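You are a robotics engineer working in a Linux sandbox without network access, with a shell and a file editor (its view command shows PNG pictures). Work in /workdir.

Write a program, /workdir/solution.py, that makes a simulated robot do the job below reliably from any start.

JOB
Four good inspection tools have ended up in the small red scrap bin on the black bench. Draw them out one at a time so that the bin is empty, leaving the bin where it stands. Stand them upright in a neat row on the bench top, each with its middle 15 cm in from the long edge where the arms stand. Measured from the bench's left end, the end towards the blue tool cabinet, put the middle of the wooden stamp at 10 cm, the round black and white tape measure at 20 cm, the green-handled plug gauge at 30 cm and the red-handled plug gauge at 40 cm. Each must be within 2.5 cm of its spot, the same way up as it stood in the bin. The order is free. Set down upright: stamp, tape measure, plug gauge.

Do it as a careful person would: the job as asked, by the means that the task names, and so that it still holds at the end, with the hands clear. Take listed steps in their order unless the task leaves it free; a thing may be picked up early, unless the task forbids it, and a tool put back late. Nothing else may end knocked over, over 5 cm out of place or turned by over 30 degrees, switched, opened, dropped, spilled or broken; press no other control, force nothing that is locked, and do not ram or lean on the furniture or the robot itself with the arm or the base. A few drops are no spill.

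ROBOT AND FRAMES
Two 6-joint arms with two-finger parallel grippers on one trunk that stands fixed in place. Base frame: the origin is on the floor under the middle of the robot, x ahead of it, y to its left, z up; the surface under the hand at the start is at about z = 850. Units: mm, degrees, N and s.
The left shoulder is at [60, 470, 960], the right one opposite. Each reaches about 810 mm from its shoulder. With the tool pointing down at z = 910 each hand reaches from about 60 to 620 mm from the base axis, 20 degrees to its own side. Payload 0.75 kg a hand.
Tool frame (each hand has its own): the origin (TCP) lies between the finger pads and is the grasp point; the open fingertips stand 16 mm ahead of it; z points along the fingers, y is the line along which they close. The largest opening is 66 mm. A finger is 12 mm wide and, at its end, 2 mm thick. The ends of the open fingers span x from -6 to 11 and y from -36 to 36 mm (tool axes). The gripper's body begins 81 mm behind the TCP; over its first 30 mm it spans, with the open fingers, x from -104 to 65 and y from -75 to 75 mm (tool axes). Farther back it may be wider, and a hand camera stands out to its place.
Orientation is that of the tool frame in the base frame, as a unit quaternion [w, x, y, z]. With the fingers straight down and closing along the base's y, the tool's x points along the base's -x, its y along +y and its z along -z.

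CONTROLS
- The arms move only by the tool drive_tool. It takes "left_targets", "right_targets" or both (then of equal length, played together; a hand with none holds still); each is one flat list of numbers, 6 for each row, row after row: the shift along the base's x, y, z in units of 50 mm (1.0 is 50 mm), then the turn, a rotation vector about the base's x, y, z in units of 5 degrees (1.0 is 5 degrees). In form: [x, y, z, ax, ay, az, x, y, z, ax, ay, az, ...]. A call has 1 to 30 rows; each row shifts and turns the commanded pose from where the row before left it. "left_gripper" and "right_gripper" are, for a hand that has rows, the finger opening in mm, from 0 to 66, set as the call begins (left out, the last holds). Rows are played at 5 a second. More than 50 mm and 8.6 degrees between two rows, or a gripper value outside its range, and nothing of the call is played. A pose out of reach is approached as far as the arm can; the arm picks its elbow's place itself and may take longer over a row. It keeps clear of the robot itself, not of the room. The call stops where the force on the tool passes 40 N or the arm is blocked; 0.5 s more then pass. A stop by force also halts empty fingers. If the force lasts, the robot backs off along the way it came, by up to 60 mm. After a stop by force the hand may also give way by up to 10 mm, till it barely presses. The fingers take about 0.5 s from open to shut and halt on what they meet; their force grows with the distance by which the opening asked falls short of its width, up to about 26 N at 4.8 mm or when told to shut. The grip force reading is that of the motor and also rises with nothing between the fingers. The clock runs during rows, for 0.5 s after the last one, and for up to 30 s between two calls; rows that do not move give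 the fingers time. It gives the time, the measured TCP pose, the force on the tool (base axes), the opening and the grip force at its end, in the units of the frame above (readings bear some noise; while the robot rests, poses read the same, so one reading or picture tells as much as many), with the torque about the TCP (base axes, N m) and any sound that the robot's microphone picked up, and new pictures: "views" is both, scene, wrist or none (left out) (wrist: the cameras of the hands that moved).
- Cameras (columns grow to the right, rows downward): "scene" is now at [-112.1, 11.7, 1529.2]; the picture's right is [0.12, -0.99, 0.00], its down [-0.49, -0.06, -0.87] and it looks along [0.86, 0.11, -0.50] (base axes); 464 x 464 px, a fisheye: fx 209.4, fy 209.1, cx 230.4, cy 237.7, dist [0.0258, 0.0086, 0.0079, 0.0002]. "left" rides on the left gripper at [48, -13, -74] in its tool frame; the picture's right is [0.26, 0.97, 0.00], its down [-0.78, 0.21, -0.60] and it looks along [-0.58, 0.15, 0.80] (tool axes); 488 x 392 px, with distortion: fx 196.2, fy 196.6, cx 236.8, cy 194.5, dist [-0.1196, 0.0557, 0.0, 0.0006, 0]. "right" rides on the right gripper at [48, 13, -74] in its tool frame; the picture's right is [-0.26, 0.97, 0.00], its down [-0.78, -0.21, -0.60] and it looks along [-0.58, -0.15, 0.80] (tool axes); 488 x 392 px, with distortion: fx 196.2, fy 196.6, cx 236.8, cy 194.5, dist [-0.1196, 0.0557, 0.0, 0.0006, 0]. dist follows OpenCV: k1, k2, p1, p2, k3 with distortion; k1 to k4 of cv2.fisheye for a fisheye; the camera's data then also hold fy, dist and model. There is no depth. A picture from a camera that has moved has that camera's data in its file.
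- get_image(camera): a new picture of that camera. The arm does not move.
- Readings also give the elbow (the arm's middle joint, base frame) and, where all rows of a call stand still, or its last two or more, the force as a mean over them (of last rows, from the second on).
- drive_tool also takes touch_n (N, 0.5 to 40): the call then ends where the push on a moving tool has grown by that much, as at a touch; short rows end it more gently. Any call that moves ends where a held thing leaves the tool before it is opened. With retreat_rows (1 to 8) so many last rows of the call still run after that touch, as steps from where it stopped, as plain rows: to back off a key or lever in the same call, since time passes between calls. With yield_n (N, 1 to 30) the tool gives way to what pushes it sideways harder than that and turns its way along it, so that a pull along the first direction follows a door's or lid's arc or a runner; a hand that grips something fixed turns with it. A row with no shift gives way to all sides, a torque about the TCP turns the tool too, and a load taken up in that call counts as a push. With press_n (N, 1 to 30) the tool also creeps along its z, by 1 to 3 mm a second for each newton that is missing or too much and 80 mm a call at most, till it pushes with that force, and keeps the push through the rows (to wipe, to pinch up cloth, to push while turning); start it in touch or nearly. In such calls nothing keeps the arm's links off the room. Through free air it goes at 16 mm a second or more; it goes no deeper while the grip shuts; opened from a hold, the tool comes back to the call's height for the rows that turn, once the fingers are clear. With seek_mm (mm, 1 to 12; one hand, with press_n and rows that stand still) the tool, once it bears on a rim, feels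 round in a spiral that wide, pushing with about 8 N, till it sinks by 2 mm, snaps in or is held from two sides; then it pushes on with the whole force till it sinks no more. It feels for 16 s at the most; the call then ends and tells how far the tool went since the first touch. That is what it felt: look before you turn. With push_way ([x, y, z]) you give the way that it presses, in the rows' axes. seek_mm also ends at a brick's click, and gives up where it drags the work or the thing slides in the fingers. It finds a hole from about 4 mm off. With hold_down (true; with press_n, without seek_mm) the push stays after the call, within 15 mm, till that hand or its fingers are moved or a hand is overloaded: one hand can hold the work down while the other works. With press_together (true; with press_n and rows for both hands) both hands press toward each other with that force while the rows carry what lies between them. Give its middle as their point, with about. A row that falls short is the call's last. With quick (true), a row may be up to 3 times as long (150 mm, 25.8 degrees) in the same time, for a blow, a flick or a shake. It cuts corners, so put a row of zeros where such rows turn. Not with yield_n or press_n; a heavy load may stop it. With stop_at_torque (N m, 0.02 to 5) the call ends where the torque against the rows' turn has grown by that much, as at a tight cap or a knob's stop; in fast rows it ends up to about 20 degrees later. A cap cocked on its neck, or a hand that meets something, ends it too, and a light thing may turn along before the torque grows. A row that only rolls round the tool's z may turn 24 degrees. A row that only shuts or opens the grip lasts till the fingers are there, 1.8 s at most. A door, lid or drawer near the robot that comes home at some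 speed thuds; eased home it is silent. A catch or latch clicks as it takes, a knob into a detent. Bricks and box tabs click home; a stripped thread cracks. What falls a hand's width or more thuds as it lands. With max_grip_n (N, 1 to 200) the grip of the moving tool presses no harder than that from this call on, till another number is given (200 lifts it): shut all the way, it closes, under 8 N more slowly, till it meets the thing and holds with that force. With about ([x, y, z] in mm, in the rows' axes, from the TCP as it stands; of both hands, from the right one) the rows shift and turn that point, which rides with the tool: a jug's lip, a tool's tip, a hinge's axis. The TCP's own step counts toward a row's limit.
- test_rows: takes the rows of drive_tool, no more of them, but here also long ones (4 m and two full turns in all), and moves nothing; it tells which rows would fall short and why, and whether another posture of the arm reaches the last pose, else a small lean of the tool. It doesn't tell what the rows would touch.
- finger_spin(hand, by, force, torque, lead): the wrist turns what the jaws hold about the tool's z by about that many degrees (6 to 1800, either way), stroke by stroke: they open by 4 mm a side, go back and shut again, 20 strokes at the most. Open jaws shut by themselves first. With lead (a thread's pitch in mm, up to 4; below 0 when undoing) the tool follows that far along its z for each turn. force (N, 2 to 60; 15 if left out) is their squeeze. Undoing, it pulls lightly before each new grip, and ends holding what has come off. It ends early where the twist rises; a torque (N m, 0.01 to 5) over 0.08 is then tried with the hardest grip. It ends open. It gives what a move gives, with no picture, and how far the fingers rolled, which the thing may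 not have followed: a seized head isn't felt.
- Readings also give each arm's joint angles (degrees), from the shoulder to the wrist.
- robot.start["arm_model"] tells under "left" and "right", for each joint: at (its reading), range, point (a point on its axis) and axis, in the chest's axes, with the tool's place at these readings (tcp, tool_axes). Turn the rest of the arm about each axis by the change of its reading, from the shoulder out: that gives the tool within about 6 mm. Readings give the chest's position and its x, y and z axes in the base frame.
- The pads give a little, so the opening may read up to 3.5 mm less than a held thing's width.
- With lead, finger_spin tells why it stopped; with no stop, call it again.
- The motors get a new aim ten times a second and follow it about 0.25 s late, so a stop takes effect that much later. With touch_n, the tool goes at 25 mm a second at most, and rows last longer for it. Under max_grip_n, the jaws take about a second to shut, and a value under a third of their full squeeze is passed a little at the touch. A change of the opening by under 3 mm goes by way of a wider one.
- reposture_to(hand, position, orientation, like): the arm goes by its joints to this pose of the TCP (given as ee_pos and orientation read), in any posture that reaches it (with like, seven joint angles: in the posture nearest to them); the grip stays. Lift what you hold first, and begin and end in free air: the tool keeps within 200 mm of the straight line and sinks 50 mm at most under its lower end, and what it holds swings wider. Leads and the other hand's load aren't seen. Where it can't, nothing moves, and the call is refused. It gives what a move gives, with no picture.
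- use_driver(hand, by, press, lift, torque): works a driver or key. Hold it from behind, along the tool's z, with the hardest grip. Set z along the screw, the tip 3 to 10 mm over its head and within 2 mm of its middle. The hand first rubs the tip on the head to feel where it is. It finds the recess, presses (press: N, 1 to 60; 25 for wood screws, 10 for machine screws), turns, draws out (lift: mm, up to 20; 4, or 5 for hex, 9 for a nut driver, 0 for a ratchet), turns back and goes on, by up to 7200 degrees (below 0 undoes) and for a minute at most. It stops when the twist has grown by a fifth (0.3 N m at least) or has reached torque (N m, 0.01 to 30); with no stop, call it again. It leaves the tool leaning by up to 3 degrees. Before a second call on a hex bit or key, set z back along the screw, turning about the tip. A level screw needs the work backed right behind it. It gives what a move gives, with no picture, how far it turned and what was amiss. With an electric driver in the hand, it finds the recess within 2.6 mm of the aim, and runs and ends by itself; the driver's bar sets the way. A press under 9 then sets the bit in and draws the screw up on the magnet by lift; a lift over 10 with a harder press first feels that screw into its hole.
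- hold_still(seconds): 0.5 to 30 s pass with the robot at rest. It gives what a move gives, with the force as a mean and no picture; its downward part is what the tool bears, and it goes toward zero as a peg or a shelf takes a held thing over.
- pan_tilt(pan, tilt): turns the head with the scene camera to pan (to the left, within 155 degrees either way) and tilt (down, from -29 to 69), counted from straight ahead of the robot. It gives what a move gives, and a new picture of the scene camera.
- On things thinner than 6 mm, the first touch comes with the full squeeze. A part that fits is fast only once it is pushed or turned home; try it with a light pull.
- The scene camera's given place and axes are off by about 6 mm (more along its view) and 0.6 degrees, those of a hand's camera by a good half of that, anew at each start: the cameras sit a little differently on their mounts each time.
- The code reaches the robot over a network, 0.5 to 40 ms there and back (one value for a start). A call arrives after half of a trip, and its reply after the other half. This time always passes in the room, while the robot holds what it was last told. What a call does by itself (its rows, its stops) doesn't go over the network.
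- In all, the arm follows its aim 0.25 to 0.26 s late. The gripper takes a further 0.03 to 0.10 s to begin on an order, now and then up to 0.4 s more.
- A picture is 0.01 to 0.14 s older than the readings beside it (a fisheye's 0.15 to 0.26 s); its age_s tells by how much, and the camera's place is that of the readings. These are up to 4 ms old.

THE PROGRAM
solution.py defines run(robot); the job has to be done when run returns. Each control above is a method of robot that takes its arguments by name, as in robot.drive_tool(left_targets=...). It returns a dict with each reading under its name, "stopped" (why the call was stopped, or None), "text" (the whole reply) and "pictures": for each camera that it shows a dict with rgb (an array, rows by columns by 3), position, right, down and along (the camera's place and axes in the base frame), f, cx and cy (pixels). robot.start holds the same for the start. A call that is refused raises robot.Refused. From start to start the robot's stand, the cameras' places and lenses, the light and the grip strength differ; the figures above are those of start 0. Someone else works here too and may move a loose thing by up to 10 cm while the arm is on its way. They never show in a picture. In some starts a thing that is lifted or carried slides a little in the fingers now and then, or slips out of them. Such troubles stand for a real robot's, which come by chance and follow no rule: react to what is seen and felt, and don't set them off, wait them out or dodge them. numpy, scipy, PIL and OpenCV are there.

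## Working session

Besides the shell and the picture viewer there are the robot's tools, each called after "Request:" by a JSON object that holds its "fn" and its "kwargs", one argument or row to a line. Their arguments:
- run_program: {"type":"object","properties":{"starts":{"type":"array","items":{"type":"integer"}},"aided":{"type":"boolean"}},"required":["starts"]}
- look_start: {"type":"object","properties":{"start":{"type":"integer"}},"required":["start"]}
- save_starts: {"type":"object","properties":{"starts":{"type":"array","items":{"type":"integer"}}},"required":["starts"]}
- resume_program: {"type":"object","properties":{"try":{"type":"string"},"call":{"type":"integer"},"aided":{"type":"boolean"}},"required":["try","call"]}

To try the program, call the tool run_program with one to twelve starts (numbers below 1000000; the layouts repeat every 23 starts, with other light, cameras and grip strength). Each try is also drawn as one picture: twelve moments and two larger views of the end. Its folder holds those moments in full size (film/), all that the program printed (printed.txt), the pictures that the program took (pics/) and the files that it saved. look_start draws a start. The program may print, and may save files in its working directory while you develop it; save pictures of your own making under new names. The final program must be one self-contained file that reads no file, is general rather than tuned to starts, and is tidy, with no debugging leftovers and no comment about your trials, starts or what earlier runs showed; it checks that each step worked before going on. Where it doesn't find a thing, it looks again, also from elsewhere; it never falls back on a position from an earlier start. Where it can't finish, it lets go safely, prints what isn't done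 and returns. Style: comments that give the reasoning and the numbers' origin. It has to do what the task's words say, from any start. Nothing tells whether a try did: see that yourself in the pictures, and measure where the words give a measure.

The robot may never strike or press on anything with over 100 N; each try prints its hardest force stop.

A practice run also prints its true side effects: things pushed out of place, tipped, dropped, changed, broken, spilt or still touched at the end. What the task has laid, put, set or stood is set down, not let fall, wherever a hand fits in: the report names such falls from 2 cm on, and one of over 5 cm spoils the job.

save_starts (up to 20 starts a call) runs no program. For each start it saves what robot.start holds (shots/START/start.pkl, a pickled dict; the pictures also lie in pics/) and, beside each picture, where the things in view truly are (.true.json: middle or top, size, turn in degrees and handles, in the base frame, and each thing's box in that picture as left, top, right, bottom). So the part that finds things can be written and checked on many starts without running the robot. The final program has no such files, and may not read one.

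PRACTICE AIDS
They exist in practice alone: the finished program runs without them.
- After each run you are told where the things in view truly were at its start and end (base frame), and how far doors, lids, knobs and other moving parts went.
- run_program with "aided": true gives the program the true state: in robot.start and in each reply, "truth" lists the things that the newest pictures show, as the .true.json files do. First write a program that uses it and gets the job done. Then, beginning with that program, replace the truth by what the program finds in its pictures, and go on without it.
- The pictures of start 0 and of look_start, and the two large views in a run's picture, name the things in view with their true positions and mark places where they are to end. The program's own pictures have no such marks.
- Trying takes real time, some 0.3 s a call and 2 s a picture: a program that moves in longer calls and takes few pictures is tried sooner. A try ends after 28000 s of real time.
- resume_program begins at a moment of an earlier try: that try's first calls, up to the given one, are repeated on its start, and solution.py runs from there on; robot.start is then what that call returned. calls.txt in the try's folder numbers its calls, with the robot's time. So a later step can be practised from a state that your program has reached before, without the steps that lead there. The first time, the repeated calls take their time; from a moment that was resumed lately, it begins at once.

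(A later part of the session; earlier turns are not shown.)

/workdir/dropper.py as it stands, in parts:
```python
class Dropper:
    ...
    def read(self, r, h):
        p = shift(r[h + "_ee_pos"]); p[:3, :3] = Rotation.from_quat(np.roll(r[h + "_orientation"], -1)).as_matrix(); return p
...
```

Request:
{"fn": "run_program", "kwargs": {
  "starts": [60013,71124,82235,93346,104457,215568,326679,437780,548891,659902,760013,871124],
  "aided": false
}}

```text
start 60013: the program ran to its end; ended at 443 s after 268 calls; force stops 0; side effects: none; picture: runs/026_start60013/film.png
truly, at the start (base frame, mm): rubber stamp middle [355.0, -170.0, 893.0], turned -90.0 degrees; bench front strip top [425.0, -450.0, 850.0], turned -90.0 degrees; tape measure middle [420.0, -170.0, 887.0], turned -90.0 degrees; green plug gauge middle [490.0, -140.0, 911.0], turned -90.0 degrees; red plug gauge middle [490.0, -200.0, 911.0], turned -90.0 degrees; scrap tray middle [430.0, -170.0, 912.0], turned -90.0 degrees; job card middle [630.0, 210.0, 851.0], turned -87.0 degrees; drilled flange middle [660.0, -100.0, 866.0], turned -145.0 degrees; scrubbing brush middle [647.0, -325.0, 892.0], turned 0.0 degrees
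truly, at the end (base frame, mm): rubber stamp middle [454.0, 302.0, 889.0], turned 90.0 degrees; bench front strip top [425.0, -450.0, 850.0], turned -90.0 degrees; tape measure middle [450.0, 198.0, 883.0], turned -89.0 degrees; green plug gauge middle [451.0, 102.0, 907.0], turned -70.0 degrees; red plug gauge middle [450.0, 2.0, 907.0], turned -17.0 degrees; scrap tray middle [430.0, -170.0, 912.0], turned -90.0 degrees; scrubbing brush middle [647.0, -325.0, 892.0], turned 0.0 degrees
truly, parts that move: parts scale tare button slides from 0 (shut) to 2 (open) mm: -0 at the start, -0 to -0 on the way, -0 at the end
Done: the bin is empty and the four tools stand in their row.

start 71124: the program ran to its end; ended at 454 s after 258 calls; force stops 0; side effects: none; picture: runs/026_start71124/film.png
truly, at the start (base frame, mm): rubber stamp middle [305.0, -170.0, 893.0], turned -90.0 degrees; bench front strip top [375.0, -450.0, 850.0], turned -90.0 degrees; tape measure middle [370.0, -170.0, 887.0], turned -90.0 degrees; green plug gauge middle [440.0, -140.0, 911.0], turned -90.0 degrees; red plug gauge middle [440.0, -200.0, 911.0], turned -90.0 degrees; scrap tray middle [380.0, -170.0, 912.0], turned -90.0 degrees; drilled flange middle [610.0, -100.0, 866.0], turned -145.0 degrees; scrubbing brush middle [597.0, -325.0, 892.0], turned 0.0 degrees; job card middle [580.0, 210.0, 851.0], turned -87.0 degrees
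truly, at the end (base frame, mm): rubber stamp middle [403.0, 301.0, 889.0], turned 89.0 degrees; bench front strip top [375.0, -450.0, 850.0], turned -90.0 degrees; tape measure middle [401.0, 197.0, 883.0], turned 90.0 degrees; green plug gauge middle [398.0, 100.0, 907.0], turned -60.0 degrees; red plug gauge middle [399.0, 0.0, 907.0], turned -14.0 degrees; scrap tray middle [380.0, -170.0, 912.0], turned -90.0 degrees; scrubbing brush middle [597.0, -325.0, 892.0], turned 0.0 degrees; turned flange middle [610.0, -550.0, 866.0], turned -100.0 degrees
truly, parts that move: parts scale tare button slides from 0 (shut) to 2 (open) mm: -0 at the start, -0 to -0 on the way, -0 at the end
Done: the bin is empty and the four tools stand in their row.

start 82235: the program ran to its end; ended at 443 s after 269 calls; force stops 0; side effects: none; picture: runs/026_start82235/film.png
truly, at the start (base frame, mm): rubber stamp middle [255.0, -170.0, 893.0], turned -90.0 degrees; bench front strip top [325.0, -450.0, 850.0], turned -90.0 degrees; tape measure middle [320.0, -170.0, 887.0], turned -90.0 degrees; green plug gauge middle [390.0, -140.0, 911.0], turned -90.0 degrees; red plug gauge middle [390.0, -200.0, 911.0], turned -90.0 degrees; scrap tray middle [330.0, -170.0, 912.0], turned -90.0 degrees; job card middle [530.0, 210.0, 851.0], turned -87.0 degrees; drilled flange middle [560.0, -100.0, 866.0], turned -145.0 degrees; scrubbing brush middle [547.0, -325.0, 892.0], turned 0.0 degrees; bolt middle [645.0, 150.0, 857.0], turned -66.0 degrees; washer middle [575.0, 335.0, 851.0], turned -90.0 degrees; bolt middle [675.0, 85.0, 857.0], turned -128.0 degrees; bolt middle [715.0, 160.0, 857.0], turned -98.0 degrees; nut middle [700.0, 255.0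, 853.0], turned -90.0 degrees
truly, at the end (base frame, mm): rubber stamp middle [355.0, 300.0, 889.0], turned 90.0 degrees; bench front strip top [325.0, -450.0, 850.0], turned -90.0 degrees; tape measure middle [351.0, 200.0, 883.0], turned -89.0 degrees; green plug gauge middle [353.0, 97.0, 907.0], turned -85.0 degrees; red plug gauge middle [353.0, 2.0, 907.0], turned -16.0 degrees; scrap tray middle [330.0, -170.0, 912.0], turned -90.0 degrees; scrubbing brush middle [547.0, -325.0, 892.0], turned 0.0 degrees; washer middle [575.0, 335.0, 851.0], turned -90.0 degrees; job card middle [530.0, 210.0, 851.0], turned -87.0 degrees; turned flange middle [560.0, -550.0, 866.0], turned -100.0 degrees
Done: the bin is empty and the four tools stand in their row.

start 93346: the program ran to its end; ended at 447 s after 260 calls; force stops 0; side effects: none; picture: runs/026_start93346/film.png
truly, at the start (base frame, mm): rubber stamp middle [355.0, -170.0, 893.0], turned -90.0 degrees; bench front strip top [425.0, -450.0, 850.0], turned -90.0 degrees; tape measure middle [420.0, -170.0, 887.0], turned -90.0 degrees; green plug gauge middle [490.0, -140.0, 911.0], turned -90.0 degrees; red plug gauge middle [490.0, -200.0, 911.0], turned -90.0 degrees; scrap tray middle [430.0, -170.0, 912.0], turned -90.0 degrees; job card middle [630.0, 210.0, 851.0], turned -87.0 degrees; drilled flange middle [660.0, -100.0, 866.0], turned -145.0 degrees
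truly, at the end (base frame, mm): rubber stamp middle [453.0, 295.0, 889.0], turned 90.0 degrees; bench front strip top [425.0, -450.0, 850.0], turned -90.0 degrees; tape measure middle [453.0, 196.0, 883.0], turned -91.0 degrees; green plug gauge middle [447.0, 100.0, 907.0], turned -66.0 degrees; red plug gauge middle [450.0, -4.0, 907.0], turned -15.0 degrees; scrap tray middle [430.0, -170.0, 912.0], turned -90.0 degrees; scrubbing brush middle [647.0, -325.0, 892.0], turned 0.0 degrees
truly, parts that move: parts scale tare button slides from 0 (shut) to 2 (open) mm: -0 at the start, -0 to -0 on the way, -0 at the end
Done: the bin is empty and the four tools stand in their row.

start 104457: the program ran to its end; ended at 452 s after 268 calls; force stops 0; side effects: none; picture: runs/026_start104457/film.png
truly, at the start (base frame, mm): rubber stamp middle [305.0, -170.0, 893.0], turned -90.0 degrees; bench front strip top [375.0, -450.0, 850.0], turned -90.0 degrees; tape measure middle [370.0, -170.0, 887.0], turned -90.0 degrees; green plug gauge middle [440.0, -140.0, 911.0], turned -90.0 degrees; red plug gauge middle [440.0, -200.0, 911.0], turned -90.0 degrees; scrap tray middle [380.0, -170.0, 912.0], turned -90.0 degrees; job card middle [580.0, 210.0, 851.0], turned -87.0 degrees; drilled flange middle [610.0, -100.0, 866.0], turned -145.0 degrees; scrubbing brush middle [597.0, -325.0, 892.0], turned 0.0 degrees; bolt middle [695.0, 150.0, 857.0], turned -66.0 degrees; nut middle [705.0, 275.0, 853.0], turned -30.0 degrees; bolt middle [725.0, 85.0, 857.0], turned -128.0 degrees
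truly, at the end (base frame, mm): rubber stamp middle [403.0, 303.0, 889.0], turned 91.0 degrees; bench front strip top [375.0, -450.0, 850.0], turned -90.0 degrees; tape measure middle [401.0, 198.0, 883.0], turned 90.0 degrees; green plug gauge middle [398.0, 100.0, 907.0], turned -106.0 degrees; red plug gauge middle [398.0, 2.0, 907.0], turned 0.0 degrees; scrap tray middle [380.0, -170.0, 912.0], turned -90.0 degrees; scrubbing brush middle [597.0, -325.0, 892.0], turned 0.0 degrees; job card middle [580.0, 210.0, 851.0], turned -87.0 degrees; washer middle [625.0, 335.0, 851.0], turned -90.0 degrees; turned flange middle [610.0, -550.0, 866.0], turned -100.0 degrees
truly, parts that move: parts scale tare button slides from 0 (shut) to 2 (open) mm: -0 at the start, -0 to -0 on the way, -0 at the end
Done: the bin is empty and the four tools stand in their row.

start 215568: the program ran to its end; ended at 458 s after 270 calls; force stops 0; side effects: none; picture: runs/026_start215568/film.png
truly, at the start (base frame, mm): rubber stamp middle [355.0, -170.0, 893.0], turned -90.0 degrees; bench front strip top [425.0, -450.0, 850.0], turned -90.0 degrees; tape measure middle [420.0, -170.0, 887.0], turned -90.0 degrees; green plug gauge middle [490.0, -140.0, 911.0], turned -90.0 degrees; red plug gauge middle [490.0, -200.0, 911.0], turned -90.0 degrees; scrap tray middle [430.0, -170.0, 912.0], turned -90.0 degrees; job card middle [630.0, 210.0, 851.0], turned -87.0 degrees; drilled flange middle [660.0, -100.0, 866.0], turned -145.0 degrees; scrubbing brush middle [647.0, -325.0, 892.0], turned 0.0 degrees
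truly, at the end (base frame, mm): rubber stamp middle [452.0, 298.0, 889.0], turned 89.0 degrees; bench front strip top [425.0, -450.0, 850.0], turned -90.0 degrees; tape measure middle [450.0, 199.0, 883.0], turned -90.0 degrees; green plug gauge middle [448.0, 98.0, 907.0], turned -78.0 degrees; red plug gauge middle [451.0, 0.0, 907.0], turned -15.0 degrees; scrap tray middle [430.0, -170.0, 912.0], turned -90.0 degrees; scrubbing brush middle [647.0, -325.0, 892.0], turned 0.0 degrees
truly, parts that move: parts scale tare button slides from 0 (shut) to 2 (open) mm: -0 at the start, -0 to -0 on the way, -0 at the end
Done: the bin is empty and the four tools stand in their row.

start 326679: the program ran to its end; ended at 396 s after 237 calls; force stops 0; side effects: none; picture: runs/026_start326679/film.png
truly, at the start (base frame, mm): rubber stamp middle [255.0, -170.0, 893.0], turned -90.0 degrees; bench front strip top [325.0, -450.0, 850.0], turned -90.0 degrees; tape measure middle [320.0, -170.0, 887.0], turned -90.0 degrees; green plug gauge middle [390.0, -140.0, 911.0], turned -90.0 degrees; red plug gauge middle [390.0, -200.0, 911.0], turned -90.0 degrees; scrap tray middle [330.0, -170.0, 912.0], turned -90.0 degrees; job card middle [530.0, 210.0, 851.0], turned -87.0 degrees; drilled flange middle [560.0, -100.0, 866.0], turned -145.0 degrees; scrubbing brush middle [547.0, -325.0, 892.0], turned 0.0 degrees; bolt middle [645.0, 150.0, 857.0], turned -66.0 degrees; washer middle [575.0, 335.0, 851.0], turned -90.0 degrees; bolt middle [675.0, 85.0, 857.0], turned -128.0 degrees; bolt middle [715.0, 160.0, 857.0], turned -98.0 degrees; bronze bush middle [700.0, -275.0, 864.0], turned -90.0 degrees; bolt middle [735.0, 65.0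, 857.0], turned -75.0 degrees; ink pad middle [718.0, -90.0, 858.0], turned -180.0 degrees
truly, at the end (base frame, mm): rubber stamp middle [351.0, 299.0, 889.0], turned 89.0 degrees; bench front strip top [325.0, -450.0, 850.0], turned -90.0 degrees; tape measure middle [351.0, 200.0, 883.0], turned -89.0 degrees; green plug gauge middle [350.0, 97.0, 907.0], turned -59.0 degrees; red plug gauge middle [351.0, 2.0, 907.0], turned -59.0 degrees; scrap tray middle [330.0, -170.0, 912.0], turned -90.0 degrees; scrubbing brush middle [547.0, -325.0, 892.0], turned 0.0 degrees; washer middle [575.0, 335.0, 851.0], turned -90.0 degrees; job card middle [530.0, 210.0, 851.0], turned -87.0 degrees; turned flange middle [560.0, -550.0, 866.0], turned -100.0 degrees
truly, parts that move: parts scale tare button slides from 0 (shut) to 2 (open) mm: -0 at the start, -0 to -0 on the way, -0 at the end
Done: the bin is empty and the four tools stand in their row.

start 437780: the program ran to its end; ended at 447 s after 263 calls; force stops 0; side effects: none; picture: runs/026_start437780/film.png
truly, at the start (base frame, mm): rubber stamp middle [305.0, -170.0, 893.0], turned -90.0 degrees; bench front strip top [375.0, -450.0, 850.0], turned -90.0 degrees; tape measure middle [370.0, -170.0, 887.0], turned -90.0 degrees; green plug gauge middle [440.0, -140.0, 911.0], turned -90.0 degrees; red plug gauge middle [440.0, -200.0, 911.0], turned -90.0 degrees; scrap tray middle [380.0, -170.0, 912.0], turned -90.0 degrees; job card middle [580.0, 210.0, 851.0], turned -87.0 degrees; drilled flange middle [610.0, -100.0, 866.0], turned -145.0 degrees; scrubbing brush middle [597.0, -325.0, 892.0], turned 0.0 degrees; bolt middle [695.0, 150.0, 857.0], turned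 -66.0 degrees; washer middle [682.0, 312.0, 851.0], turned -90.0 degrees; nut middle [705.0, 275.0, 853.0], turned -30.0 degrees
truly, at the end (base frame, mm): rubber stamp middle [402.0, 294.0, 889.0], turned 91.0 degrees; bench front strip top [375.0, -450.0, 850.0], turned -90.0 degrees; tape measure middle [401.0, 198.0, 883.0], turned 91.0 degrees; green plug gauge middle [401.0, 100.0, 907.0], turned -66.0 degrees; red plug gauge middle [401.0, 3.0, 907.0], turned -61.0 degrees; scrap tray middle [380.0, -170.0, 912.0], turned -90.0 degrees; scrubbing brush middle [597.0, -325.0, 892.0], turned 0.0 degrees; washer middle [625.0, 335.0, 851.0], turned -90.0 degrees; job card middle [580.0, 210.0, 851.0], turned -87.0 degrees; turned flange middle [610.0, -550.0, 866.0], turned -100.0 degrees
truly, parts that move: parts scale tare button slides from 0 (shut) to 2 (open) mm: -0 at the start, -0 to -0 on the way, -0 at the end
Done: the bin is empty and the four tools stand in their row.

start 548891: the program ran to its end; ended at 444 s after 258 calls; force stops 0; side effects: none; picture: runs/026_start548891/film.png
truly, at the start (base frame, mm): rubber stamp middle [305.0, -170.0, 893.0], turned -90.0 degrees; bench front strip top [375.0, -450.0, 850.0], turned -90.0 degrees; tape measure middle [370.0, -170.0, 887.0], turned -90.0 degrees; green plug gauge middle [440.0, -140.0, 911.0], turned -90.0 degrees; red plug gauge middle [440.0, -200.0, 911.0], turned -90.0 degrees; scrap tray middle [380.0, -170.0, 912.0], turned -90.0 degrees; drilled flange middle [610.0, -100.0, 866.0], turned -145.0 degrees; scrubbing brush middle [597.0, -325.0, 892.0], turned 0.0 degrees; job card middle [580.0, 210.0, 851.0], turned -87.0 degrees
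truly, at the end (base frame, mm): rubber stamp middle [402.0, 302.0, 889.0], turned 89.0 degrees; bench front strip top [375.0, -450.0, 850.0], turned -90.0 degrees; tape measure middle [398.0, 199.0, 883.0], turned -89.0 degrees; green plug gauge middle [400.0, 98.0, 907.0], turned -46.0 degrees; red plug gauge middle [399.0, -1.0, 907.0], turned -16.0 degrees; scrap tray middle [380.0, -170.0, 912.0], turned -90.0 degrees; scrubbing brush middle [597.0, -325.0, 892.0], turned 0.0 degrees
Done: the bin is empty and the four tools stand in their row.

start 659902: the program ran to its end; ended at 443 s after 259 calls; force stops 0; side effects: none; picture: runs/026_start659902/film.png
truly, at the start (base frame, mm): rubber stamp middle [355.0, -170.0, 893.0], turned -90.0 degrees; bench front strip top [425.0, -450.0, 850.0], turned -90.0 degrees; tape measure middle [420.0, -170.0, 887.0], turned -90.0 degrees; green plug gauge middle [490.0, -140.0, 911.0], turned -90.0 degrees; red plug gauge middle [490.0, -200.0, 911.0], turned -90.0 degrees; scrap tray middle [430.0, -170.0, 912.0], turned -90.0 degrees; job card middle [630.0, 210.0, 851.0], turned -87.0 degrees
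truly, at the end (base frame, mm): rubber stamp middle [454.0, 300.0, 889.0], turned 89.0 degrees; bench front strip top [425.0, -450.0, 850.0], turned -90.0 degrees; tape measure middle [452.0, 198.0, 883.0], turned -88.0 degrees; green plug gauge middle [450.0, 102.0, 907.0], turned -105.0 degrees; red plug gauge middle [451.0, 4.0, 907.0], turned -14.0 degrees; scrap tray middle [430.0, -170.0, 912.0], turned -90.0 degrees; scrubbing brush middle [647.0, -325.0, 892.0], turned 0.0 degrees
truly, parts that move: parts scale tare button slides from 0 (shut) to 2 (open) mm: -0 at the start, -0 to -0 on the way, -0 at the end
Done: the bin is empty and the four tools stand in their row.

start 760013: the program ran to its end; ended at 446 s after 264 calls; force stops 0; side effects: none; picture: runs/026_start760013/film.png
truly, at the start (base frame, mm): rubber stamp middle [255.0, -170.0, 893.0], turned -90.0 degrees; bench front strip top [325.0, -450.0, 850.0], turned -90.0 degrees; tape measure middle [320.0, -170.0, 887.0], turned -90.0 degrees; green plug gauge middle [390.0, -140.0, 911.0], turned -90.0 degrees; red plug gauge middle [390.0, -200.0, 911.0], turned -90.0 degrees; scrap tray middle [330.0, -170.0, 912.0], turned -90.0 degrees; job card middle [530.0, 210.0, 851.0], turned -87.0 degrees; drilled flange middle [560.0, -100.0, 866.0], turned -145.0 degrees; bolt middle [645.0, 150.0, 857.0], turned -66.0 degrees; bolt middle [675.0, 85.0, 857.0], turned -128.0 degrees; scrubbing brush middle [547.0, -325.0, 892.0], turned 0.0 degrees; bolt middle [715.0, 160.0, 857.0], turned -98.0 degrees; nut middle [700.0, 255.0, 853.0], turned -90.0 degrees; bolt middle [735.0, 65.0, 857.0], turned -75.0 degrees
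truly, at the end (base frame, mm): rubber stamp middle [350.0, 298.0, 889.0], turned 88.0 degrees; bench front strip top [325.0, -450.0, 850.0], turned -90.0 degrees; tape measure middle [349.0, 196.0, 883.0], turned -90.0 degrees; green plug gauge middle [349.0, 98.0, 907.0], turned -73.0 degrees; red plug gauge middle [350.0, 2.0, 907.0], turned -16.0 degrees; scrap tray middle [330.0, -170.0, 912.0], turned -90.0 degrees; scrubbing brush middle [547.0, -325.0, 892.0], turned 0.0 degrees; turned flange middle [560.0, -550.0, 866.0], turned -100.0 degrees; washer middle [575.0, 335.0, 851.0], turned -90.0 degrees; job card middle [530.0, 210.0, 851.0], turned -87.0 degrees
Done: the bin is empty and the four tools stand in their row.

start 871124: the program ran to its end; ended at 449 s after 268 calls; force stops 0; side effects: none; picture: runs/026_start871124/film.png
truly, at the start (base frame, mm): rubber stamp middle [305.0, -170.0, 893.0], turned -90.0 degrees; bench front strip top [375.0, -450.0, 850.0], turned -90.0 degrees; tape measure middle [370.0, -170.0, 887.0], turned -90.0 degrees; green plug gauge middle [440.0, -140.0, 911.0], turned -90.0 degrees; red plug gauge middle [440.0, -200.0, 911.0], turned -90.0 degrees; scrap tray middle [380.0, -170.0, 912.0], turned -90.0 degrees; drilled flange middle [610.0, -100.0, 866.0], turned -145.0 degrees; job card middle [580.0, 210.0, 851.0], turned -87.0 degrees; scrubbing brush middle [597.0, -325.0, 892.0], turned 0.0 degrees
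truly, at the end (base frame, mm): rubber stamp middle [405.0, 299.0, 889.0], turned 87.0 degrees; bench front strip top [375.0, -450.0, 850.0], turned -90.0 degrees; tape measure middle [401.0, 198.0, 883.0], turned 91.0 degrees; green plug gauge middle [399.0, 100.0, 907.0], turned -65.0 degrees; red plug gauge middle [401.0, 3.0, 907.0], turned -60.0 degrees; scrap tray middle [380.0, -170.0, 912.0], turned -90.0 degrees; scrubbing brush middle [597.0, -325.0, 892.0], turned 0.0 degrees; turned flange middle [610.0, -550.0, 866.0], turned -100.0 degrees
Done: the bin is empty and the four tools stand in their row.
```

```bash
cd /workdir && md5sum solution.py && python3 -c "import ast;ast.parse(open('solution.py').read());print('ok')" && wc -l solution.py
```

```text
cbea39dc5c730de2f0d4a5a905444e08  solution.py
ok
1426 solution.py
```

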